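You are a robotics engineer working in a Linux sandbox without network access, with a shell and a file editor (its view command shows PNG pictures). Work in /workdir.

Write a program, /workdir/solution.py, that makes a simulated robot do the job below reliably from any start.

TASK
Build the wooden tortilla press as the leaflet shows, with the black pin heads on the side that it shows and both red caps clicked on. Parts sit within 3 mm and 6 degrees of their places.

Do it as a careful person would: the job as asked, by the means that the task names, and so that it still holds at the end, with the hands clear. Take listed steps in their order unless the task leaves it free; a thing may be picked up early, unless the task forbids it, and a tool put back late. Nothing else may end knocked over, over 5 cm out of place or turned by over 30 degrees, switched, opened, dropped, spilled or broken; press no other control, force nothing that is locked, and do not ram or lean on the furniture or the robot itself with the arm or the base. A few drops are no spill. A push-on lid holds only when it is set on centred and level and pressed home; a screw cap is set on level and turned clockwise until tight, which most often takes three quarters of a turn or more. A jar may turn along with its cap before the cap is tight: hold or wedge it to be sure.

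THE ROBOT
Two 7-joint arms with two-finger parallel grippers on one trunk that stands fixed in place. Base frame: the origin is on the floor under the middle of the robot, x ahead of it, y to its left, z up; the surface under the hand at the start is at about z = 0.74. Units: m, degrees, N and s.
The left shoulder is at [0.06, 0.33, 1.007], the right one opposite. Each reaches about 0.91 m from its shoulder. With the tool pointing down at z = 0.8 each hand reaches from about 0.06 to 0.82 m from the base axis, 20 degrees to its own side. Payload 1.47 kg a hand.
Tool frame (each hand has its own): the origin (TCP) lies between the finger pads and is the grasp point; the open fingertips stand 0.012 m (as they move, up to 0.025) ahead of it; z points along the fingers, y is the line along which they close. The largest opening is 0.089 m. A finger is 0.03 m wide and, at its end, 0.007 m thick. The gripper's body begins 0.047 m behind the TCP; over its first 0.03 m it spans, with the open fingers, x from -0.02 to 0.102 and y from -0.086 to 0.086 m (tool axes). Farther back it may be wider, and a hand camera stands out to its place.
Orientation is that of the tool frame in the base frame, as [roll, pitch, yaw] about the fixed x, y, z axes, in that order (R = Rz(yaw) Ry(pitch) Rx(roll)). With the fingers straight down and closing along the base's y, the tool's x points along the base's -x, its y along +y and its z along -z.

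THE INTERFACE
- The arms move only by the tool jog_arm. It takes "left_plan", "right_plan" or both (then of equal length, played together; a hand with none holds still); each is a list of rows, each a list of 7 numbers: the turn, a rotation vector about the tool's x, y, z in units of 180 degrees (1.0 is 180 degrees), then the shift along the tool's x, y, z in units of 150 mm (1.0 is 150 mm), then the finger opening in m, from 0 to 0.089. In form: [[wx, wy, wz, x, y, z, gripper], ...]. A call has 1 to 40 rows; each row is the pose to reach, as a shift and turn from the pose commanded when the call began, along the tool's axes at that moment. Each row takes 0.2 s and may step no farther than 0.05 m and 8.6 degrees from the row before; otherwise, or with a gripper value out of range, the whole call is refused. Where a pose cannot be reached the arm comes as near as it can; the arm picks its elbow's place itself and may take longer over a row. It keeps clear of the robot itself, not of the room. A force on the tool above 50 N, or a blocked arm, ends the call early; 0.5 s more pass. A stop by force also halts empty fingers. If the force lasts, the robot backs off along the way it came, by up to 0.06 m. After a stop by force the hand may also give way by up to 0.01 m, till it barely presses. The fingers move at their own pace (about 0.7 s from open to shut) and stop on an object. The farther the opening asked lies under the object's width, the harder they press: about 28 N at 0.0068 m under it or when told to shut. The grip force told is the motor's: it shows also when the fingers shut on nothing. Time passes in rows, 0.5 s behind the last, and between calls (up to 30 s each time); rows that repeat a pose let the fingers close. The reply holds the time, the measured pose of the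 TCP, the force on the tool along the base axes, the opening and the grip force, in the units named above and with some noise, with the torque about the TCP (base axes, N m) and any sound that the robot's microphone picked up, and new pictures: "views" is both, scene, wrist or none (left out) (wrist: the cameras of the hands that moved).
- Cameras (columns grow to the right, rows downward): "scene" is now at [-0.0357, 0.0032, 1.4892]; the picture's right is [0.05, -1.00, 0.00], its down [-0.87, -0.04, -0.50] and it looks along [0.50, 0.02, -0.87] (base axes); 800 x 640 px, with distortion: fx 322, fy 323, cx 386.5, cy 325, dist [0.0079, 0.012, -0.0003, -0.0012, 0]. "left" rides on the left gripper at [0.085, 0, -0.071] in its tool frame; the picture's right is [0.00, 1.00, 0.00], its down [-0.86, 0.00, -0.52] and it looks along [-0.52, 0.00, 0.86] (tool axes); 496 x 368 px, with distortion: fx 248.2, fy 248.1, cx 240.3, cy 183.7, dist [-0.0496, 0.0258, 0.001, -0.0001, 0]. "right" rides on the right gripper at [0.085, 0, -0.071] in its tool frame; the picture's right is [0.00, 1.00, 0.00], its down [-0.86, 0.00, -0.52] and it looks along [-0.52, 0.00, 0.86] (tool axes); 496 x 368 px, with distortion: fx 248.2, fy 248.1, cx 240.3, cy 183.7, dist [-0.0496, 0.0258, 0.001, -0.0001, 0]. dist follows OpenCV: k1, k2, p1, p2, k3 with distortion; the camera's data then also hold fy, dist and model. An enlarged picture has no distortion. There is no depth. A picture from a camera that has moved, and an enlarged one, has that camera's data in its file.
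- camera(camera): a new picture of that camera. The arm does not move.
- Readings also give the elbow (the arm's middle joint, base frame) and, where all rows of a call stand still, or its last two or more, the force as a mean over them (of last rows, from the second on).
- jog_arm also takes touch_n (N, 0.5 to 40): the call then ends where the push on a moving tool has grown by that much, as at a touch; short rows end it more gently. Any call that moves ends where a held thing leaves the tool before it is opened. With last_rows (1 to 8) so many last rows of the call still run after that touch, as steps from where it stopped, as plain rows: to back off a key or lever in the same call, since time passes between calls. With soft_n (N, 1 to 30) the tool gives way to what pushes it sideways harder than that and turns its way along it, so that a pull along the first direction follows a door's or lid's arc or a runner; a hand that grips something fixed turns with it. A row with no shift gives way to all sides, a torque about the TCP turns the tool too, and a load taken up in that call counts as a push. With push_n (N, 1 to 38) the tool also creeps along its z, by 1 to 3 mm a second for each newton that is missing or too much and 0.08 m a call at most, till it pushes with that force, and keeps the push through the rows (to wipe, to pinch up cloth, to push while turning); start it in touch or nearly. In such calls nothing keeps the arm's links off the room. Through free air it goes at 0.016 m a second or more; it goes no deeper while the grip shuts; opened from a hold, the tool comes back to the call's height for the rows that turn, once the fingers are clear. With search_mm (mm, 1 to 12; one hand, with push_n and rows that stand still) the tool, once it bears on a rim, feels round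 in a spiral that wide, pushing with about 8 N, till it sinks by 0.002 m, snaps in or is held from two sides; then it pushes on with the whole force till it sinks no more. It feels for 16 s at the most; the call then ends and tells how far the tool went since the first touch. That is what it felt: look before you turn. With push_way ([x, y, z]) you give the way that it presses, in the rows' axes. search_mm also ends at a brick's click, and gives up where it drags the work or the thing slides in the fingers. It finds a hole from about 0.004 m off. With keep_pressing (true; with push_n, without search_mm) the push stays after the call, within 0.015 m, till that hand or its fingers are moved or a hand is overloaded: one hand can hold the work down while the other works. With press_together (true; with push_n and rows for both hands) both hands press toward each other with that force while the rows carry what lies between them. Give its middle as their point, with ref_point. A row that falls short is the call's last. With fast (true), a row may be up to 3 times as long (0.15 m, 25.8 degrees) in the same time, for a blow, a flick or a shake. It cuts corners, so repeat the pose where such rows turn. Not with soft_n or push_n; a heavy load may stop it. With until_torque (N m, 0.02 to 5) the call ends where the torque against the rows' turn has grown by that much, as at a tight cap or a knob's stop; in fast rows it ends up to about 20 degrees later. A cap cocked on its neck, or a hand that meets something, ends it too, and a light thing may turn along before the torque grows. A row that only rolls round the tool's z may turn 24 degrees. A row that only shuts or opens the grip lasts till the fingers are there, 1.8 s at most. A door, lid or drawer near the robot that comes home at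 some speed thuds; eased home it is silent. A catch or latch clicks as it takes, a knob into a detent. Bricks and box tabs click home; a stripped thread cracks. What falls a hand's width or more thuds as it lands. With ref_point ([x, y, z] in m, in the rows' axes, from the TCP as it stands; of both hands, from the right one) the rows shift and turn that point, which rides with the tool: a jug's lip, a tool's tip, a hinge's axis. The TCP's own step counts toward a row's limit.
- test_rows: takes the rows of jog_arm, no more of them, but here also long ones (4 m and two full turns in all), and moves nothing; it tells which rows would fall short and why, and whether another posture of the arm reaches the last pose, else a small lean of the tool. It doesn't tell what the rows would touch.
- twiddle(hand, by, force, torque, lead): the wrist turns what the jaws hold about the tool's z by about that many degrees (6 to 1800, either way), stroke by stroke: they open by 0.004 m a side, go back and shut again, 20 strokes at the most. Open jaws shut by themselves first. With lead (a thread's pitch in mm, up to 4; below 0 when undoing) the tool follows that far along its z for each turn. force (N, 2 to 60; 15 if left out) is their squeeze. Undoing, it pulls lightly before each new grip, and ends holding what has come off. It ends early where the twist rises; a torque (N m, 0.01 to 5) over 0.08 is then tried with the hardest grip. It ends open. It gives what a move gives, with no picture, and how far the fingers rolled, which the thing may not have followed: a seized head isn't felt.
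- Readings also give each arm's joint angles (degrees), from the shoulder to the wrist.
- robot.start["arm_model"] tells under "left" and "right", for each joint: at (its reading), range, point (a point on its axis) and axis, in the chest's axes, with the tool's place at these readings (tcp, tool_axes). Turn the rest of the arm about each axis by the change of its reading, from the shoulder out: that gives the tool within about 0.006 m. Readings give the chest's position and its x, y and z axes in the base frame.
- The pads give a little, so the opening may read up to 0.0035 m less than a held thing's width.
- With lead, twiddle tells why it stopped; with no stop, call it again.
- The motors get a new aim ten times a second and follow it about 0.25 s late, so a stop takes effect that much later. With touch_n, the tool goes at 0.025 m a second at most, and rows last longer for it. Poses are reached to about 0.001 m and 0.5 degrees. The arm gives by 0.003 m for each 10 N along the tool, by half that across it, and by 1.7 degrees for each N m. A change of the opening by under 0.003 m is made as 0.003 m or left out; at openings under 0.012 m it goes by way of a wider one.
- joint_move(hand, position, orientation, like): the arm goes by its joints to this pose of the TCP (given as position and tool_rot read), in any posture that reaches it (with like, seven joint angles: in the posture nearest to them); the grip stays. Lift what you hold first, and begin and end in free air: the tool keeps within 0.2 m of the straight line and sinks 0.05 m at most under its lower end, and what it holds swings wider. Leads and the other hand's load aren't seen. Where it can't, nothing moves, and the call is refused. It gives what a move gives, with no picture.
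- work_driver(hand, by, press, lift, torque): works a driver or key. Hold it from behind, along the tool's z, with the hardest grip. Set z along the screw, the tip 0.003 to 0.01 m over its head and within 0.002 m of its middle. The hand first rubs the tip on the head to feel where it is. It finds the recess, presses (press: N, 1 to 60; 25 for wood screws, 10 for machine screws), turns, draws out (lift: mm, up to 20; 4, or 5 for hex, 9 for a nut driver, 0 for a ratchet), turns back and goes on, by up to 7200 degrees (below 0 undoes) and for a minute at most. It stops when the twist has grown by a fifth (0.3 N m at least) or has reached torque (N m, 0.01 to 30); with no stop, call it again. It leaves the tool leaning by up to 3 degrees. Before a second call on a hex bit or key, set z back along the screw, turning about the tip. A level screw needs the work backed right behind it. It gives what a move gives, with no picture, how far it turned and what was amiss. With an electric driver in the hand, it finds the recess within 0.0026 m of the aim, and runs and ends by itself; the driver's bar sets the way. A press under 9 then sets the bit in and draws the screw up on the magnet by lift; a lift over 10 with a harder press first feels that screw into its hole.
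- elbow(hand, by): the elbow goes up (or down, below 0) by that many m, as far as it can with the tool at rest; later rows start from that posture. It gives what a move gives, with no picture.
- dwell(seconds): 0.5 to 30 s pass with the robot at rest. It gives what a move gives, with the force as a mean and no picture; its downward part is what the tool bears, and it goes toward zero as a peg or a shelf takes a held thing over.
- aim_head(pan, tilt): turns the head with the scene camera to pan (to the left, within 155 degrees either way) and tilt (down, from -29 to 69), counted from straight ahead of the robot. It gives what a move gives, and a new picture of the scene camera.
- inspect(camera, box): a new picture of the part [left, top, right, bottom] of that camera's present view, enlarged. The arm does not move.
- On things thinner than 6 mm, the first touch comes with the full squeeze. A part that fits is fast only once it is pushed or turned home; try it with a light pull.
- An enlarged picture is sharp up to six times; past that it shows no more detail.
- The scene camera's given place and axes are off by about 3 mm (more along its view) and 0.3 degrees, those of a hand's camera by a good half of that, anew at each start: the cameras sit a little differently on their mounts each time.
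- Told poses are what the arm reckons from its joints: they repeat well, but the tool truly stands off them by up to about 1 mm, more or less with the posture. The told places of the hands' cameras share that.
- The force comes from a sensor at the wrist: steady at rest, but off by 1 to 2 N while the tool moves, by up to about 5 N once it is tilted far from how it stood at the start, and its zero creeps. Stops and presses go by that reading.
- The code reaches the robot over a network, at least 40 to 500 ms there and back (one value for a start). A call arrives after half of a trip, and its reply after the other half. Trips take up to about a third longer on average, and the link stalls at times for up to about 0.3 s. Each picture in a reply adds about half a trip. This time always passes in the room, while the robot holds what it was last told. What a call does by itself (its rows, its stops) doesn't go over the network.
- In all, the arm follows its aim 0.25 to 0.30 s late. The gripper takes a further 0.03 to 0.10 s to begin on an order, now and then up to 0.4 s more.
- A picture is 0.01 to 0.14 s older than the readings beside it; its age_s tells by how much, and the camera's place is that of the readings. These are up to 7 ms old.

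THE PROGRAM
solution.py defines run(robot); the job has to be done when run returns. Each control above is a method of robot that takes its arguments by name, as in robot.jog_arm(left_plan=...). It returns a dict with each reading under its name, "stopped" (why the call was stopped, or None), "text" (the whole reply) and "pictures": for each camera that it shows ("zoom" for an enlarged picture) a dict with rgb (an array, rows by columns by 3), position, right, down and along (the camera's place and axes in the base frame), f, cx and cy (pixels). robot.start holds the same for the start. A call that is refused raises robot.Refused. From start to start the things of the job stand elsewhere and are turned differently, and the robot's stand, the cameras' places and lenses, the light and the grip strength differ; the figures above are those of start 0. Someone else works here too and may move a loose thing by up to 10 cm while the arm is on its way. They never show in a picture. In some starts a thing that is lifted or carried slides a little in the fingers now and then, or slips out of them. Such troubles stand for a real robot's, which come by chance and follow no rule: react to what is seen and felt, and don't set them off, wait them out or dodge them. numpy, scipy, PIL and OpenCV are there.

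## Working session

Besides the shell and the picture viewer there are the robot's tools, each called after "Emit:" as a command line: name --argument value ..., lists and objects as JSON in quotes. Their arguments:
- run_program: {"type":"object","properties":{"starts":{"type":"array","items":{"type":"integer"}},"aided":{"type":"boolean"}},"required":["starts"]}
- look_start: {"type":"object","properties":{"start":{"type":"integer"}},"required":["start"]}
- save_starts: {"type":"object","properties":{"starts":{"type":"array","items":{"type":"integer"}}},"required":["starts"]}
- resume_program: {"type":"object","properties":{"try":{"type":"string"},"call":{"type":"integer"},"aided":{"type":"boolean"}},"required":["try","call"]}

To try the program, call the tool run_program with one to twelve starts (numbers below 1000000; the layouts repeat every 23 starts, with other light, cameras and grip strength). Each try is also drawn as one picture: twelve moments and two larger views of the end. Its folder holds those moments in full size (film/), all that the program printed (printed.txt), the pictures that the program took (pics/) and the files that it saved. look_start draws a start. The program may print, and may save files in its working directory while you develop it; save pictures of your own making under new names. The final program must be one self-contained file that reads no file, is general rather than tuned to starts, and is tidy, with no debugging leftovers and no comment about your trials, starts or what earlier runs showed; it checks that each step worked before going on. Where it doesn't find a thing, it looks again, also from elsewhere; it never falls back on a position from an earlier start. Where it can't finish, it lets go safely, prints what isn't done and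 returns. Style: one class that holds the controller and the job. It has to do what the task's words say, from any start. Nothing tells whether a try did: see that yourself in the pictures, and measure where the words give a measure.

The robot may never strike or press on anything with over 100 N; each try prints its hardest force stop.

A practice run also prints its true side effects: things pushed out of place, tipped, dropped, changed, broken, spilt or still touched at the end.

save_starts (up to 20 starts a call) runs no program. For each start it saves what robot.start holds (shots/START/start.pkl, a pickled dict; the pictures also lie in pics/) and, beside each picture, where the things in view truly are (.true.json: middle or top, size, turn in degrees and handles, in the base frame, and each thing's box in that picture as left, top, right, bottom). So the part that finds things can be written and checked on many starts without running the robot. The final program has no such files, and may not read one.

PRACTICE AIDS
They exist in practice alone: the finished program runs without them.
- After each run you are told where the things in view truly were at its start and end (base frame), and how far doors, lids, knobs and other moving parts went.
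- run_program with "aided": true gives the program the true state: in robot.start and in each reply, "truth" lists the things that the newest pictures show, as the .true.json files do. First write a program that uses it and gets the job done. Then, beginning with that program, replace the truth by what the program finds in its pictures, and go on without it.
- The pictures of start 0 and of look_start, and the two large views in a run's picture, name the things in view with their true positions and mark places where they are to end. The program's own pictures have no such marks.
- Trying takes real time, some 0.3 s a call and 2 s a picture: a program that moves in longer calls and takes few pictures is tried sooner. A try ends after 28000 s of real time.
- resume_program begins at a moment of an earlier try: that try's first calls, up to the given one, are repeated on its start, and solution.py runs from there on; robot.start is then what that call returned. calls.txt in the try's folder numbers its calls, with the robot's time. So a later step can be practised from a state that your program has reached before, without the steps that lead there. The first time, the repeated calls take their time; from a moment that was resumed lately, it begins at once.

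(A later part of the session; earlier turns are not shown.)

```bash
cd /workdir/dev && cat sight.py
```

```text
# ---------------------------------------------------------------- pictures

# For each colour: log(R/G) and log(B/G), counted from the table's, and how much these vary.
TINTS = np.array([(0, 0, 0.05, 0.06), (0.34, -0.29, 0.06, 0.11), (0.54, -0.18, 0.07, 0.10),
                  (1.0, 0.08, 0.19, 0.10), (0.13, 0.07, 0.10, 0.10), (0.18, 0.03, 0.05, 0.06),
                  (-0.55, -0.12, 0.15, 0.10)])


# What a pixel that looks like a colour (column) says for a thing of a colour (row) being there.
EVIDENCE = np.float32([(1, 0, 0, 0, 0, 0, 0),
                       (-1.3, 1, -0.7, -1, -0.5, 0.1, -1),
                       (-1.3, -0.5, 1, 0, -0.5, -0.2, 0),
                       (-1.3, -1, -0.3, 1, -0.5, -0.5, -1),
                       (-1, -1, -1, -1, 1, 0.3, -1),
                       (-1.3, -0.1, -0.1, 0, 0.5, 1, 0),
                       (-1, -1, -1, -1, 0, -0.5, 1),
                       (-1.3, 0.5, 0.2, 0.3, 0.8, 1, 0.3)])


def tints(rgb):
    """log(R/G), log(B/G) and log(G) of each pixel."""
    logs = np.log(cv2.GaussianBlur(rgb.astype(np.float32), (0, 0), 1.0) + 4)
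    return logs[..., [0, 2, 1]] - logs[..., 1:2] * np.float32([1, 1, 0])


def colour_shares(rgb, table):
    """How likely each pixel is to be of each colour, given the tints of the table."""
    tint = tints(rgb)
    glare = np.clip((cv2.blur(rgb, (3, 3)).max(-1, keepdims=True) - 205.0) / 50, 0, 1) ** 2
    shade = (tint[..., 2] - table[2])
    noise = 2.0 * np.exp(-tint[..., 2:])
    odds = []
    for colour, (*mean, spread_a, spread_b) in enumerate(TINTS):
        sigma = np.hypot([spread_a, spread_b], noise)
        miss = (tint[..., :2] - (mean + table[:2]) * (1 - 0.55 * glare)) / sigma
        odds.append((1 + (miss ** 2).sum(-1) / 6) ** -4 / np.sqrt(sigma.prod(-1)))
    dark = 1 / (1 + np.exp(np.clip((shade + 0.7) / 0.12, -30, 30)))
    odds[DARK] *= 2 * dark
    odds[GREEN] *= 1 - 0.7 * dark
    odds = np.array(odds, np.float32)
    return odds / (odds.sum(0) + 0.02)


def pixel_grid(view):
    rows, columns = view.light.shape[:2]
    return np.stack(np.meshgrid(np.arange(columns), np.arange(rows)), -1).astype(float)


def on_plane(view, pixels, height):
    """Where the pixels' rays meet a level plane."""
    ways = rays(view, pixels)
    steps = (height - view.pose[2, 3]) / np.minimum(ways[..., 2], -1e-3)
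    return view.pose[:3, 3] + ways * steps[..., None]


def corners(poses, halves):
    return carry(poses, np.array(list(itertools.product((-1, 1), repeat=3))) * halves[:, None])


def paint(view, things, margin):
    """Draws the things' boxes into the view's maps of depth and of explained colours."""
    size = view.depth.shape[::-1]
    for thing in things:
        poses, halves = solids([thing])
        halves = halves + margin
        for k, points in enumerate(corners(poses, halves)):
            pixels, depths = project(view, points)
            if depths.max() < 0.01:
                continue
            low, high = (np.clip(p, 0, size).astype(int) for p in (pixels.min(0), pixels.max(0) + 2))
            part = np.s_[low[1]:high[1], low[0]:high[0]]
            eye, ways = view.pose[:3, 3], view.ways[part]
            hits = ray_entries(eye, eye + ways.reshape(-1, 3), poses[k:k + 1], halves[k:k + 1])
            hits = np.where(hits > 0, hits, np.inf).reshape(ways.shape[:2])
            view.depth[part] = np.minimum(view.depth[part], hits + 4 * margin)
            if thing.kind in ("arm", "leaflet"):
                view.open[:, *part] &= hits == np.inf
            else:
                view.open[thing.shape.colours[k], *part] &= hits == np.inf


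def colour_match(views, shape, poses, samples=60):
    """For each pose of a shape: how much of its colours it would explain less what speaks against
    it, and how much of it is in sight; both in mm² over all views."""
    pick = slice(None, None, len(shape.skin) // samples // 2 * 2 + 1)
    points = carry(poses, shape.skin[pick])
    normals = shape.normal[pick] @ np.swapaxes(poses[:, :3, :3], 1, 2)
    area = shape.area[pick] * shape.area.sum() / shape.area[pick].sum()
    score, seen = np.zeros((2, len(poses)))
    for view in views:
        pixels, depth = project(view, points)
        u, v = np.moveaxis(np.rint(np.clip(pixels, -1, 9999)).astype(int), -1, 0)
        rows, columns = view.depth.shape
        inside = (u >= 0) & (u < columns) & (v >= 0) & (v < rows)
        u, v = u * inside, v * inside
        facing = np.maximum((unit(view.pose[:3, 3] - points) * normals).sum(-1), 0)
        weight = area * facing * (inside & (depth < view.depth[v, u]))
        score += (weight * view.evidence[shape.colour[pick], v, u]).sum(1)
        seen += weight.sum(1)
    return score, seen


def edge_lines(view, thing, blockers, most=260):
    """The thing's edge points that the view shows: their places, their pixels, the way across the
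    edge in the picture (outward at an outline), and the colour inside."""
    shape, eye = thing.shape, view.pose[:3, 3]
    toward = unit(carry(inverse(thing.pose), eye[None]) - shape.edge)
    a, b = (toward * shape.side_a).sum(1), (toward * shape.side_b).sum(1)
    outline = (a > 0) != (b > 0)
    points = carry(thing.pose, shape.edge)
    pixels, depth = project(view, points)
    size = np.array(view.light.shape[1::-1])
    keep = (outline | shape.crease & (np.minimum(a, b) > 0.12)) & (depth > 0.03)
    keep = np.flatnonzero(keep & ((pixels > 4) & (pixels < size - 5)).all(1))
    own = ray_entries(eye, points[keep], thing.pose @ shape.poses, shape.halves)
    own[shape.edge_of[keep], np.arange(len(keep))] = np.inf
    entries = np.vstack([own, ray_entries(eye, points[keep], *blockers)])
    keep = keep[~((entries > 0) & (entries < 1 - 1.5 * MM / depth[keep])).any(0)]
    keep = keep[::len(keep) // most + 1]

    def in_picture(ways):
        return project(view, points[keep] + MM * ways[keep] @ thing.pose[:3, :3].T)[0] - pixels[keep]

    along = unit(in_picture(shape.along))
    across = along[:, ::-1] * [1, -1]
    across *= np.where((across * in_picture(shape.side_a + shape.side_b)).sum(1) < 0, -1, 1)[:, None]
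    return Record(view=view, thing=thing, points=points[keep], pixels=pixels[keep], across=across,
                  along=along, depth=depth[keep], outline=outline[keep],
                  colour=shape.colours[shape.edge_of[keep]])


STEPS = np.arange(-32, 33)


def edge_profiles(lines, step):
    """Along each line across an edge: how likely each step is the edge, and its exact place."""
    view = lines.view
    spots = (lines.pixels[:, None, None] + step * STEPS[:, None, None] * lines.across[:, None, None]
             + np.arange(-3, 4, 1.5)[:, None] * lines.along[:, None, None]).astype(np.float32)
    flat = spots.reshape(len(spots), -1, 2)
    light = cv2.remap(cv2.GaussianBlur(view.light, (0, 0), 0.4 + 0.4 * step), flat, None,
                      cv2.INTER_LINEAR, borderMode=cv2.BORDER_REPLICATE)
    slope = length(np.gradient(light.reshape(*spots.shape[:3], 3).mean(2), axis=1))
    before, after = np.roll(slope, 1, 1), np.roll(slope, -1, 1)
    places = STEPS + np.clip((after - before) / np.maximum(4 * slope - 2 * before - 2 * after, 1e-9),
                             -0.5, 0.5)
    floor = np.maximum(3 * np.median(slope, 1, keepdims=True), 0.025)
    strength = (slope >= np.maximum(before, after)) * slope ** 2 / (slope ** 2 + floor ** 2)
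    u, v = np.clip(np.rint(spots[:, :, 2]), 0, np.array(view.light.shape[1::-1]) - 1).astype(int).T
    share = np.clip(view.says[lines.colour, v, u].T, 0, 1)
    inside, outside = np.roll(share, 3, 1), np.roll(share, -3, 1)
    agree = np.where(lines.outline[:, None], inside, np.maximum(inside, outside))
    strength[:, [0, -1]] = 0
    return strength * (0.4 + 0.6 * np.sqrt(agree)), places * step


def freedom(members, pose, mm, degrees):
    """Things or views that may have moved together, by about so much in the axes of the pose."""
    sigma = np.concatenate([np.broadcast_to(mm, 3) * MM, np.radians(np.broadcast_to(degrees, 3))])
    return Record(members=members, pose=pose.copy(), sigma=sigma, done=np.zeros(6))


def fit_edges(views, freedoms, others, random):
    """Moves things and views within their freedoms till the things' edges lie on the pictures'.
    Each moved thing gets its support, the share of its edge points found, and their number."""
    things = list({id(m): m for f in freedoms for m in f.members if hasattr(m, "shape")}.values())
    for thing in things:
        thing.support = thing.shown = 0
    for reach in (1.0, 0.25, 0.0):
        sets = []
        for view, thing in itertools.product(views, things):
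            rest = [t for t in things + others if t is not thing and not (
                t.kind == "rest" and thing.kind == "pin")]
            lines = edge_lines(view, thing, solids(rest + view.arms))
            if len(lines.points) < 3:
                continue
            rate = lines.across @ view.pose[:3, :2].T * view.f
            rate -= ((lines.pixels - view.centre) * lines.across).sum(1)[:, None] * view.pose[:3, 2]
            rate /= lines.depth[:, None]
            lines.rates = np.hstack([
                (any(m is thing for m in f.members) - any(m is view for m in f.members)) * f.sigma
                * np.hstack([rate @ f.pose[:3, :3],
                             np.cross(lines.points - f.pose[:3, 3], rate) @ f.pose[:3, :3]])
                for f in freedoms])
            step = max(1.0, reach * np.percentile(length(lines.rates), 80) / 12)
            lines.strength, lines.places = edge_profiles(lines, step)
            lines.step = np.full(len(rate), step)
            lines.blur = np.hypot(0.7 * step, 0.3 * MM * view.f / lines.depth)
            sets.append(lines)
        if not sets:
            return
        rates, strength, places, steps, blur = (np.concatenate([getattr(s, name) for s in sets])
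                                                for name in ("rates", "strength", "places", "step", "blur"))
        done = np.concatenate([f.done for f in freedoms])
        move = np.zeros(len(done))
        for scale, k in itertools.product((reach, reach / 3) if reach else (), range(len(freedoms))):
            own = np.s_[6 * k:6 * k + 6]
            rows = np.flatnonzero(rates[:, own].any(1))
            rows = rows[::len(rows) // 500 + 1]
            if not len(rows):
                continue
            width = max(1.0, 0.22 * scale * np.median(length(rates[rows, own]) / steps[rows]))
            wide = (strength[rows, None] * np.exp(-0.5 * ((STEPS[:, None] - STEPS) / width) ** 2)).max(2)
            trials = np.tile(move, (1200, 1))
            trials[1:, own] += scale * 1.2 * random.standard_normal((1199, 6))
            cells = np.clip(np.rint(trials @ rates[rows].T / steps[rows]), -32, 32).astype(int) + 32
            found = wide[np.arange(len(rows)), cells].sum(1) / max(len(rows), 60)
            move = trials[np.argmax(found - 0.006 * ((trials + done) ** 2).sum(1))]
        every = np.arange(len(rates))
        for slack in (2.5, 2.0, 1.5, 1.2, 1.0, 1.0):
            miss = (places - (rates @ move)[:, None]) / blur[:, None]
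            fitting = strength * np.exp(-0.5 * (miss / slack / 1.5) ** 2)
            best = fitting.argmax(1)
            weighted = rates.T * fitting[every, best] / blur ** 2 / 6
            move = np.linalg.solve(weighted @ rates + np.eye(len(move)),
                                   weighted @ places[every, best] - done)
        for f, step in zip(freedoms, move.reshape(-1, 6)):
            change = f.pose @ nudge(step * f.sigma) @ inverse(f.pose)
            f.done, f.pose = f.done + step, change @ f.pose
            for member in f.members:
                member.pose = change @ member.pose
    owner = np.concatenate([[id(s.thing)] * len(s.points) for s in sets])
    for thing in things:
        found = fitting[every, best][owner == id(thing)]
        thing.shown, thing.support = len(found), found.sum() / max(len(found), 1)


def lie(kind, *turns):
    """A way to lie: the turns, with the middle of the shape's first piece over the origin."""
    pose = np.linalg.multi_dot([np.eye(4), np.eye(4), *turns])
    return pose @ shift(*-SHAPES[kind].poses[0, :3, 3])


LIES = {kind: [lie(kind)] for kind in SHAPES}
for post_kind in ("short post", "tall post"):
    LIES[post_kind] += [lie(post_kind, turn(X, 90)), lie(post_kind, turn(Y, 90))]
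LIES["pin"] = [lie("pin", turn(Y, 90)), lie("pin", turn(Y, 95))]
LIES["cap"] += [lie("cap", turn(Y, 90)), lie("cap", turn(Y, 180))]
LOOSE_THINGS = [["lid"], ["block"], ["lever"], ["rest"], ["pin"] * 2,
                ["short post", "tall post"] * 2, ["cap"] * 2]
# How far (mm, degrees; in its own axes) a part may sit from its place in the press.
PLAY = {"short post": ((0.4, 0.4, 0.15), (0.6, 0.6, 1)), "tall post": ((0.4, 0.4, 0.15), (0.6, 0.6, 1)),
        "lid": ((1, 0.8, 0.15), (0.1, 0.1, 0.6)), "lever": ((1, 0.8, 0.3), (0.2, 0.2, 0.6)),
        "pin": ((0.4, 0.4, 2), (0.5, 0.5, 0.01)), "cap": ((0.5, 0.5, 1), (1, 1, 0.01))}
```

```bash
cd /workdir/dev && cat motion.py plan.py
```

```text
# The arm's links are what lies within GIRTH of these boxes (x, y, z ranges). Each is given in one
# of four frames: the upper arm's, the elbow's, the forearm's end's and the wrist's.
GIRTH = 46 * MM
LINK_FRAMES = [0, 0, 1, 1, 1, 2, 3, 3]
LINKS = np.array([((0, 0), (-10, 10), (0, 245)), ((12, 32), (-10, 28), (240, 275)),
                  ((0, 0), (-45, 45), (0, 0)), ((22, 62), (-25, 25), (20, 75)),
                  ((74, 78), (-3, 3), (55, 250)), ((0, 0), (-45, 8), (-110, 0)),
                  ((0, 76), (-5, 5), (-2, 2)), ((76, 76), (0, 0), (0, 60))]) * MM
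DOWN = turn(Y, 180)


class PressBuilder:
    """The controller and the job."""

    def __init__(self, robot):
        self.robot = robot
        self.state = robot.start
        self.random = np.random.default_rng(0)
        self.things = []
        self.steps = leaflet_steps()
        self.seats = [seat for step in self.steps for seat in step]
        self.table = self.board = self.heights = None
        self.tried = []
        self.exits = {h: [] for h in HANDS}
        self.opening = {h: min(0.089, self.state[h + "_width"]) for h in HANDS}
        self.load = dict.fromkeys(HANDS)
        self.arms = {h: self.read_arm(robot.start["arm_model"][h]) for h in HANDS}
        self.lenses = {name: dict(p) for name, p in robot.start["pictures"].items()}
        self.mounts = {h: inverse(self.tool(h)) @ self.camera_pose(self.lenses[h]) for h in HANDS}
        self.camera_errors = {name: np.eye(4) for name in self.lenses}
        self.table_tints, self.calibrated = {}, set()

    # ------------------------------------------------------------ readings

    def tool(self, hand):
        pose = shift(*self.state[hand + "_position"])
        pose[:3, :3] = Rotation.from_euler("xyz", self.state[hand + "_tool_rot"], True).as_matrix()
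        return pose

    def joints(self, hand):
        return np.radians(self.state[hand + "_joint angles"])

    def force(self, hand):
        return np.array(self.state[hand + "_wrist_force"])

    def width(self, hand):
        return self.state[hand + "_width"]

    @staticmethod
    def need(condition, trouble):
        if not condition:
            raise RuntimeError(trouble)

    def take_in(self, reply):
        self.state = reply
        if "snap" in reply["text"]:
            for seat in self.seats:
                seat.clicked = seat.kind == "cap" and bool(seat.guides[0].part)
        for hand, part in self.load.items():
            if part and self.width(hand) < part.width - 4 * MM:
                self.load[hand] = None
                raise RuntimeError(f"the {part.kind} slipped out of the fingers")
            if part:
                part.pose = self.tool(hand) @ part.in_hand
        return reply["stopped"]

    # ------------------------------------------------------------ arm model

    def read_arm(self, model):
        chest = frame(self.state["chest position"], *np.array(self.state["chest axes"])[1:])
        axes = unit(np.array(model["axis"]) @ chest[:3, :3].T)
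        tool = shift(*model["tcp"])
        tool[:3, :3] = Rotation.from_matrix(np.array(model["tool_axes"]).T).as_matrix()
        return Record(at=np.radians(model["at"]), limits=np.radians(model["range"]), axes=axes,
                      points=carry(chest, np.array(model["point"])), tool=chest @ tool,
                      spins=np.cross(np.eye(3), axes[:, None]))

    def chain(self, hand, joints):
        """For rows of joint angles: the tool's pose and each joint's point and axis."""
        arm = self.arms[hand]
        change = (joints - arm.at)[..., None, None]
        turns = np.eye(3) + np.sin(change) * arm.spins + (1 - np.cos(change)) * arm.spins @ arm.spins
        link = np.tile(np.eye(4), (len(joints), 1, 1))
        points, axes = np.empty((2, len(joints), 7, 3))
        for j in range(7):
            points[:, j] = link[:, :3, :3] @ arm.points[j] + link[:, :3, 3]
            axes[:, j] = link[:, :3, :3] @ arm.axes[j]
            link[:, :3, :3] = link[:, :3, :3] @ turns[:, j]
            link[:, :3, 3] = points[:, j] - link[:, :3, :3] @ arm.points[j]
        return link @ arm.tool, points, axes

    def solve(self, hand, poses, swivel=0.0, seeds=None):
        """Joint angles for tool poses with the third joint fixed, and the strain of each posture
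        (inf where the pose is out of reach)."""
        arm = self.arms[hand]
        if seeds is None:
            way = poses[:, :3, 3] - 0.25 * poses[:, :3, 2] - arm.points[0]
            joints = np.tile([0, 0.2, swivel, 1.7, 0, 1.6, 0], (len(poses), 1))
            joints[:, 0] = np.arctan2(way[:, 1], way[:, 0]) * arm.axes[0, 2] - swivel
        else:
            joints = seeds.copy()
        low, high = arm.limits.T + [[0.1], [-0.1]]
        low[[3, 5]], high[3] = np.radians([36, 25]), np.radians(168)
        miss, busy = np.ones(len(poses)), np.arange(len(poses))
        for count in range(40):
            tools, points, axes = self.chain(hand, joints[busy])
            twist = poses[busy, :3, :3] @ np.swapaxes(tools[:, :3, :3], 1, 2)
            if count == 0:
                local = np.swapaxes(tools[:, :3, :3], 1, 2) @ poses[:, :3, :3]
                roll = np.arctan2(local[:, 1, 0] - local[:, 0, 1], local[:, 0, 0] + local[:, 1, 1])
                joints[:, 6] += roll * (axes[:, 6] * tools[:, :3, 2]).sum(1)
                continue
            error = np.hstack([(poses[busy] - tools)[:, :3, 3],
                               0.3 * Rotation.from_matrix(twist).as_rotvec()])
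            rates = np.concatenate([np.cross(axes, tools[:, None, :3, 3] - points), 0.3 * axes], 2)
            rates[:, 2] = 0
            gram = np.swapaxes(rates, 1, 2) @ rates + 1e-4 * np.eye(6)
            step = (rates @ np.linalg.solve(gram, error[..., None]))[..., 0]
            joints[busy] += step / np.maximum(1, np.abs(step).max(1, keepdims=True) / 0.4)
            joints[:, :6] = np.clip(joints[:, :6], low[:6], high[:6])
            miss[busy] = length(error)
            busy = busy[miss[busy] > 2e-4]
            if not len(busy):
                break
        if seeds is None:
            joints[:, 6] = (joints[:, 6] + np.pi) % (2 * np.pi) - np.pi
        degrees = np.degrees(joints)
        near_end = [(65 - degrees[:, 3]) / 15, (degrees[:, 3] - 150) / 12, (45 - degrees[:, 5]) / 15,
                    (degrees[:, 5] - 155) / 15, (np.abs(degrees[:, 6]) - 160) / 8,
                    (np.abs(degrees[:, 4]) - 60) / 45]
        strain = (np.maximum(near_end, 0) ** 2).sum(0) + np.abs(joints[:, 2])
        return joints, np.where((miss < 1e-3) & (np.abs(joints[:, 6]) < high[6]), strain, np.inf)

    def link_boxes(self, hand, joints):
        tools, points, axes = self.chain(hand, joints)

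        def link(origin, z, toward):
            return frame(origin, unit(np.cross(z, toward - origin)), z)

        along = axes[:, 4] * np.sign((axes[:, 4] * (points[:, 4] - points[:, 3])).sum(1))[:, None]
        wrist = link(points[:, 5], tools[:, :3, 2], points[:, 6])
        links = np.stack([link(points[:, 1], unit(points[:, 2] - points[:, 1]), points[:, 3]),
                          link(points[:, 3], along, points[:, 4]),
                          frame(points[:, 5], axes[:, 5], along), wrist], 1)
        poses, halves = box_set(LINKS)
        return links[:, LINK_FRAMES] @ poses, halves

    def body(self, hand):
        """The arm with its gripper as it stands, as a thing."""
        links, link_halves = self.link_boxes(hand, self.joints(hand)[None])
        poses, halves = box_set(hand_boxes(self.width(hand)))
        return Record(kind="arm", pose=np.eye(4), hand=hand, shape=Record(
            poses=np.concatenate([self.tool(hand) @ poses, links[0]]),
            halves=np.concatenate([halves, link_halves + GIRTH])))

    # ------------------------------------------------------------ room to move

    def obstacles(self, hand, without=()):
        """The boxes that a hand has to keep off, grown by a margin that suits each."""
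        other = HANDS[hand == "left"]
        margins = {"leaflet": 8, "arm": 6}
        things = [t for t in self.things if t is not self.load[hand]
                  and not any(t is w for w in without)] + [self.body(other)]
        poses, halves = solids(things)
        built = [id(seat.part) for seat in self.seats]
        halves = halves + MM * np.repeat([margins.get(t.kind, 0.7 if id(t) in built else 1.5) for t in things],
                                         [len(t.shape.halves) for t in things])[:, None]
        right, left = (-0.75, 0.75) if self.table is None else self.table.sides + [-0.1, 0.1]
        x, y = self.arms[other].points[0, :2]
        room = [((-1, 2), (-2, 2), (0, TABLE)), ((-1, 2), (left, 2), (0, 3)),
                ((-1, 2), (-2, right), (0, 3)), ((-0.2, 0.07), (-0.07, 0.07), (0, 1.6)),
                ((x - 0.08, x + 0.08), (y - 0.1, y + 0.1), (0, 1.09))]
        if not self.things:
            room.append(((0.2, 1), (-1, 1), (0, 1.015)))
        room_poses, room_halves = box_set(np.array(room))
        return np.concatenate([poses, room_poses]), np.concatenate([halves, room_halves])

    def hand_room(self, hand, tools, opening, obstacles):
        """The gap round the gripper at these tool poses, less a margin behind the fingertips."""
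        poses, halves = box_set(hand_boxes(opening))
        halves[4:] += 3 * MM
        x, y = self.arms[hand].points[0, :2]
        column = box_set(np.array([((x - 0.08, x + 0.08), (y - 0.09, y + 0.09), (0, 1.09))]))
        return clearance(tools[:, None] @ poses, halves,
                         *[np.concatenate(pair) for pair in zip(obstacles, column)])

    def arm_room(self, hand, joints, obstacles):
        return clearance(*self.link_boxes(hand, joints), *obstacles, 0.035 + GIRTH) - GIRTH - 5 * MM

    def path_room(self, hand, joints, obstacles):
        tools = self.chain(hand, joints)[0]
        room = np.minimum(self.hand_room(hand, tools, self.width(hand), obstacles),
                          self.arm_room(hand, joints, obstacles))
        part = self.load[hand]
        if part:
            poses = tools[:, None] @ part.in_hand @ part.shape.poses
            room = np.minimum(room, clearance(poses, part.shape.halves, *obstacles))
        return room

    def route(self, hand, goal):
        """Postures that lead to the goal in straight joint moves through free air, or None."""
        start, obstacles = self.joints(hand), self.obstacles(hand)
        ends = self.path_room(hand, np.array([start, goal]), obstacles)
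        wanted = min(0.02, ends.min() - 2 * MM)

        def lifted(joints):
            lifts = [joints + np.radians([0, -up, 0, fold, 0, up - fold, 0]) for up, fold in
                     ((8, 0), (16, 0), (26, 0), (38, 0), (30, 25), (50, 0), (50, 35), (70, 50))]
            limits = self.arms[hand].limits
            return [np.clip(q, limits[:, 0] + 0.1, np.minimum(limits[:, 1] - 0.1, 3)) for q in lifts]

        verdicts = {}

        def free(a, b):
            key = a.tobytes() + b.tobytes()
            if key not in verdicts:
                count = int(np.abs((b - a) * [1, 1, 1, 1, 0.6, 0.6, 0.3]).max() / 0.03) + 2
                verdicts[key] = self.path_room(hand, np.linspace(a, b, count), obstacles).min()
            return verdicts[key] >= wanted

        firsts, lasts = lifted(start), lifted(goal)
        ways = [[]] + [[v] for v in firsts + lasts + lifted((start + goal) / 2)]
        ways += [[v, w] for v in firsts for w in lasts]
        ways = [[start] + way + [goal] for way in ways]
        ways.sort(key=lambda way: length(np.diff(way, axis=0)[:, :6]).sum() + 0.1 * len(way))
        for way in ways:
            legs = list(zip(way, way[1:]))
            if all(free(*leg) for leg in [legs[0]] + legs[:0:-1]):
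                return way[1:]
        return None

    # ------------------------------------------------------------ moves

    def swing(self, hand, goal):
        """One straight move of the joints, cut in two where the tool would swing wide."""
        start = self.joints(hand)
        tools = self.chain(hand, np.linspace(start, goal, 11))[0]
        path = tools[:, :3, 3]
        if (length(path - np.linspace(path[0], path[-1], 11)).max() > 0.12
                or path[:, 2].min() < path[[0, -1], 2].min() - 0.03):
            return self.swing(hand, (start + goal) / 2) and self.swing(hand, goal)
        angles = Rotation.from_matrix(tools[-1, :3, :3]).as_euler("xyz", True)
        try:
            return not self.take_in(self.robot.joint_move(
                hand=hand, position=path[-1].tolist(), orientation=angles.tolist(),
                like=np.degrees(goal).tolist()))
        except self.robot.Refused:
            return False

    def travel(self, hand, goal):
        """Takes the arm to a posture through free air."""
        if np.abs(goal - self.joints(hand)).max() < 0.06:
            return not self.jog(hand, self.chain(hand, goal[None])[0][0])
        way = self.route(hand, goal)
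        return way is not None and all(self.swing(hand, joints) for joints in way)

    def jog(self, hand, goal, step=0.02, rest=0, **options):
        """A straight move of the tool in rows of this length; returns why it stopped, or None."""
        while True:
            way = between(self.tool(hand), goal)
            count = int(np.ceil(max(length(way[:3]) / step, length(way[3:]) / 0.1, 1)))
            shares = (list(range(1, count + 1)) + [count] * rest)[:40]
            row = np.concatenate([way[3:] / np.pi, way[:3] / 0.15]) / count
            plan = [(row * k).tolist() + [self.opening[hand]] for k in shares]
            stopped = self.take_in(self.robot.jog_arm(**{hand + "_plan": plan}, **options))
            if stopped or count <= 40 or "out of reach" in self.state["text"]:
                return stopped

    def set_fingers(self, hand, opening):
        self.opening[hand] = float(np.clip(opening, 0, 0.089))
        plan = [[0.0] * 6 + [self.opening[hand]]] * 2
        self.take_in(self.robot.jog_arm(**{hand + "_plan": plan}))

    def park(self, hand):
        side = np.sign(self.arms[hand].points[0, 1])
        pose = shift(0.29, 0.45 * side, 1.15) @ turn(Z, 90 * side) @ DOWN
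        goal = self.solve(hand, pose[None])[0][0]
        return (length((pose - self.tool(hand))[:3, 3]) < 0.01 or self.travel(hand, goal)
                or self.tool(hand)[2, 3] > 1.05 and self.swing(hand, goal))

    def postures(self, hand, tools, opening, obstacles, offsets=()):
        """Joint angles and costs (inf where it can't be done) for working at these tool poses.
        The hand must also have room and reach at the offsets from them; the angles are those at
        the last offset."""
        stations = [np.zeros(3), *offsets]
        wrists = tools[:, :3, 3] - 0.247 * tools[:, :3, 2] - self.arms[hand].points[0]
        depth = (wrists * tools[:, :3, 2]).sum(1)
        aside = np.sqrt(np.maximum(length(wrists) ** 2 - depth ** 2, 0)) - 0.076
        costs = np.where(np.hypot(depth, aside) < 0.648, 0.0, np.inf)
        for offset in stations:
            live = np.flatnonzero(costs < np.inf)
            room = self.hand_room(hand, shift(*offset) @ tools[live], opening, obstacles)
            tight = np.where(room > 0.8 * MM, np.maximum(1 - room / 0.008, 0) ** 2, np.inf)
            costs[live] = np.maximum(costs[live], tight)
        joints, strains = np.zeros((len(tools), 7)), np.full(len(tools), np.inf)
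        for swivel in (0.0, 0.5, -0.5):
            live = np.flatnonzero((costs < np.inf) & (strains == np.inf))
            found, worst = None, np.zeros(len(live))
            for offset in stations[:1] + stations[1:][-1:]:
                if not len(live):
                    break
                found, strain = self.solve(hand, shift(*offset) @ tools[live], swivel, found)
                good = (strain < np.inf) & (self.arm_room(hand, found, obstacles) > 0)
                live, found, worst = live[good], found[good], np.maximum(worst, strain)[good]
            if len(live):
                joints[live], strains[live] = found, worst
        return joints, costs + strains

    def viewpoint(self, hand, target, sights, distances):
        """Brings a hand's camera to look at a point along one of the sights (the first is the
        best), with nothing in between."""
        cameras, ranks = [], []
        for (rank, sight), (far, distance) in itertools.product(enumerate(sights),
                                                                enumerate(distances)):
            sight = unit(sight)
            base = frame(target - distance * sight, unit(np.cross(sight, [0.02, 1, 0.01])), sight)
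            cameras += [base @ turn(Z, roll) for roll in range(0, 360, 30)]
            ranks += [0.2 * rank + 0.3 * far] * 12
        cameras = np.array(cameras)
        tools = cameras @ inverse(self.mounts[hand])
        joints, costs = self.postures(hand, tools, self.width(hand), self.obstacles(hand))
        costs += ranks + 0.1 * np.abs(joints[:, 6] - self.joints(hand)[6])
        others = [self.body(HANDS[hand == "left"])] + [t for t in self.things if t.kind == "leaflet"]
        tries = 0
        for k in np.argsort(costs):
            if costs[k] == np.inf or tries == 4:
                break
            if ray_entries(cameras[k, :3, 3], target[None], *solids(others)).min() < 1:
                continue
            if self.path_room(hand, joints[k:k + 1], self.obstacles(hand))[0] < 0.015:
                continue
            tries += 1
            if self.travel(hand, joints[k]):
                return True
        return False

    # ------------------------------------------------------------ pictures

    @staticmethod
    def camera_pose(picture):
        along = unit(picture["along"])
        return frame(picture["position"], unit(np.cross(along, picture["right"])), along)

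    # ------------------------------------------------------------ planning

    def stances(self, hand, part, grips, poses, offsets, wanted=True, gap=FINGER_GAP):
        """For each wanted grip and each pose of the part: the cost of working there, the arm's
        joints at the last offset, and the best of the poses that are alike for this part."""
        poses = np.array(poses)[:, None] @ LIKE_POSES[part.kind]
        tools = poses @ grips.poses[:, None, None]
        lean = np.degrees(np.arccos(np.clip(-tools[..., 2, 2], -1, 1)))
        costs, joints = np.full(lean.shape, np.inf), np.zeros(lean.shape + (7,))
        live = (lean < 80) & np.reshape(wanted, (-1, 1, 1))
        if live.any():
            joints[live], costs[live] = self.postures(
                hand, tools[live], grips.width + gap, self.obstacles(hand, [part]), offsets)
        # The hand's camera measures best when it looks down at a slant.
        sight = tools[..., 2, :3] @ unit([-0.085, 0, 0.09])
        costs += 0.5 * (lean / 45) ** 2 + 2 * np.maximum(sight + 0.6, 0)
        grip, pose = np.indices(costs.shape[:2])
        best = costs.argmin(2)
        return Record(costs=costs[grip, pose, best], joints=joints[grip, pose, best],
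                      poses=poses[pose, best])

    def way_in(self, seat):
        """Offsets from a seat, back along the way in and then up."""
        back = -self.board.pose[:3, :3] @ seat.way
        offsets = [back * s for s in np.linspace(0, seat.stroke, 4)[1:]]
        return np.array(offsets + [offsets[-1] + 0.04 * Z])

    def hand_on_side(self, side):
        """The hand on the press's +y (the caps') or -y (the pin heads') side."""
        return HANDS[int(side * self.board.pose[1, 1] < 0)]

    def free_places(self, part, count):
        """Poses in which the part could be set down on the bare table."""
        spots = self.random.uniform([0.25, -0.55, 0], [0.8, 0.55, 2 * np.pi], (12 * count, 3))
        lies = LIES[part.kind][part.kind == "pin":]
        poses = np.concatenate([self.settle(part.kind, lies[k % len(lies) * (k % 2)], some, bare=True)
                                for k, some in enumerate(np.array_split(spots, 6))])
        room = clearance(poses[:, None] @ part.shape.poses, part.shape.halves, *solids(self.others(part)))
        edge = self.inside_table(poses[:, :3, 3]) - 1.5 * part.shape.halves.max()
        off_board = np.abs(carry(inverse(self.board.pose), poses[:, :3, 3]))[:, :2] > (0.19, 0.14)
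        poses = poses[(room > 0.025) & (edge > 0.04) & off_board.any(1)]
        return poses[self.random.permutation(len(poses))[:count]]

    def move(self, hand, part, grips, grip, take, put, place, seat=None):
        def stance(found, k):
            return Record(pose=found.poses[grip, k], joints=found.joints[grip, k])

        return Record(hand=hand, part=part, grip=grips.poses[grip], width=grips.width,
                      take=stance(take, 0), put=stance(put, place), seat=seat,
                      cost=grips.costs[grip] + take.costs[grip, 0] + put.costs[grip, place])

    def cost(self, move):
        """What a move costs; one that was tried before is dearer each time."""
        return move.cost + 0.7 * self.tried.count((move.part.kind, move.hand, move.grip.tobytes()))

    def stopovers(self, part, options, slack):
        """Moves to the table, each with the cost of going on from there added."""
        places = self.free_places(part, 12 if part.kind in ("cap", "pin") else 30)
        if not len(places):
            return []
        onward, moves = np.full(len(places), 14.0), []
        best_take = min((o.take.costs[:, 0] + o.grips.costs).min() for o in options)
        best_put = min((o.put.costs.min(1) + o.grips.costs).min() for o in options)
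        for option in options:
            takes = option.take.costs[:, 0] + option.grips.costs
            puts = option.put.costs.min(1) + option.grips.costs
            wanted = (takes < best_take + slack) | (puts < best_put + slack)
            option.there = self.stances(option.hand, part, option.grips, places, LIFT, wanted)
            onward = np.minimum(onward, (option.there.costs + puts[:, None]).min(0))
        for option in options:
            total = option.there.costs + onward + option.take.costs + option.grips.costs[:, None]
            grip, place = np.unravel_index(total.argmin(), total.shape)
            if total[grip, place] < np.inf:
                moves.append(self.move(option.hand, part, option.grips, grip, option.take, option.there, place))
                moves[-1].cost = total[grip, place] + 1
        return moves

    def moves_for(self, parts, step):
        """Ways to take one of these parts straight to a seat of the step or, where no one grip
        does that well, to a place on the table from which a grip will."""
        kind = parts[0].kind
        due = kind == step[0].kind
        seats = [seat for seat in (step if due else self.seats) if seat.kind == kind and not seat.part]
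        goals = [self.board.pose @ seat.pose for seat in seats]
        enders = [self.hand_on_side(1)] if kind == "cap" else HANDS
        moves, choices = [], []
        for part in parts:
            options = []
            for hand, grips in itertools.product(HANDS, GRIPS[kind]):
                take = self.stances(hand, part, grips, [part.pose], LIFT)
                put = self.stances(hand, part, grips, goals, self.way_in(seats[0]), hand in enders, 0)
                options.append(Record(hand=hand, grips=grips, take=take, put=put))
                moves += [self.move(hand, part, grips, g, take, put, k, seats[k])
                          for g, k in np.argwhere(take.costs + put.costs < np.inf) if due]
            if not due or any(o.put.costs.min() < np.inf for o in options):
                choices.append((part, options))
        for attempt in range(6):
            if moves and min(map(self.cost, moves)) < 4.5 + 2 * attempt:
                break
            for part, options in choices:
                moves += self.stopovers(part, options, 1.5 + attempt)
        return moves

    def can_take(self, part, things):
        """Whether any grip gets at the part if just these things stand on the table."""
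        known, self.things = self.things, things
        found = any(self.stances(hand, part, grips, [part.pose], LIFT).costs.min() < 5
                    for grips, hand in itertools.product(GRIPS[part.kind], HANDS))
        self.things = known
        return found

    def in_the_way(self, part):
        """Whether the press, as it grows, would meet this loose part or shut it in."""
        last = max(k for k, step in enumerate(self.steps) if step[0].kind == part.kind)
        coming = [Record(kind=seat.kind, shape=SHAPES[seat.kind], pose=self.board.pose @ seat.pose)
                  for step in self.steps[:last + 1] for seat in step if not seat.part]
        poses, halves = solids([part])
        room = clearance(poses[None], halves, *solids(coming), 0.2)[0]
        return room < 5 * MM or room < 0.2 and not self.can_take(part, self.things + coming)

    def plan(self, step):
        """The next move for a step. Parts that would get in the way go first, and so do those
        that block the part that is due."""
        kind = step[0].kind
        loose = [t for t in self.others(*[seat.part for seat in self.seats]) if t.kind in GRIPS]
        due = [t for t in loose if t.kind == kind]
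        self.need(due, f"no {kind} is to be seen")
        blocking = ([t] for t in loose for part in due
                    if t is not part and self.can_take(part, self.others(t)) > self.can_take(part, self.things))
        for parts in itertools.chain(([t] for t in loose if self.in_the_way(t)), [due], blocking):
            for move in sorted(self.moves_for(parts, step), key=self.cost)[:5]:
                if self.route(move.hand, move.take.joints):
                    self.tried.append((move.part.kind, move.hand, move.grip.tobytes()))
                    return move
        raise RuntimeError(f"no grip takes a {kind} to its place")
```

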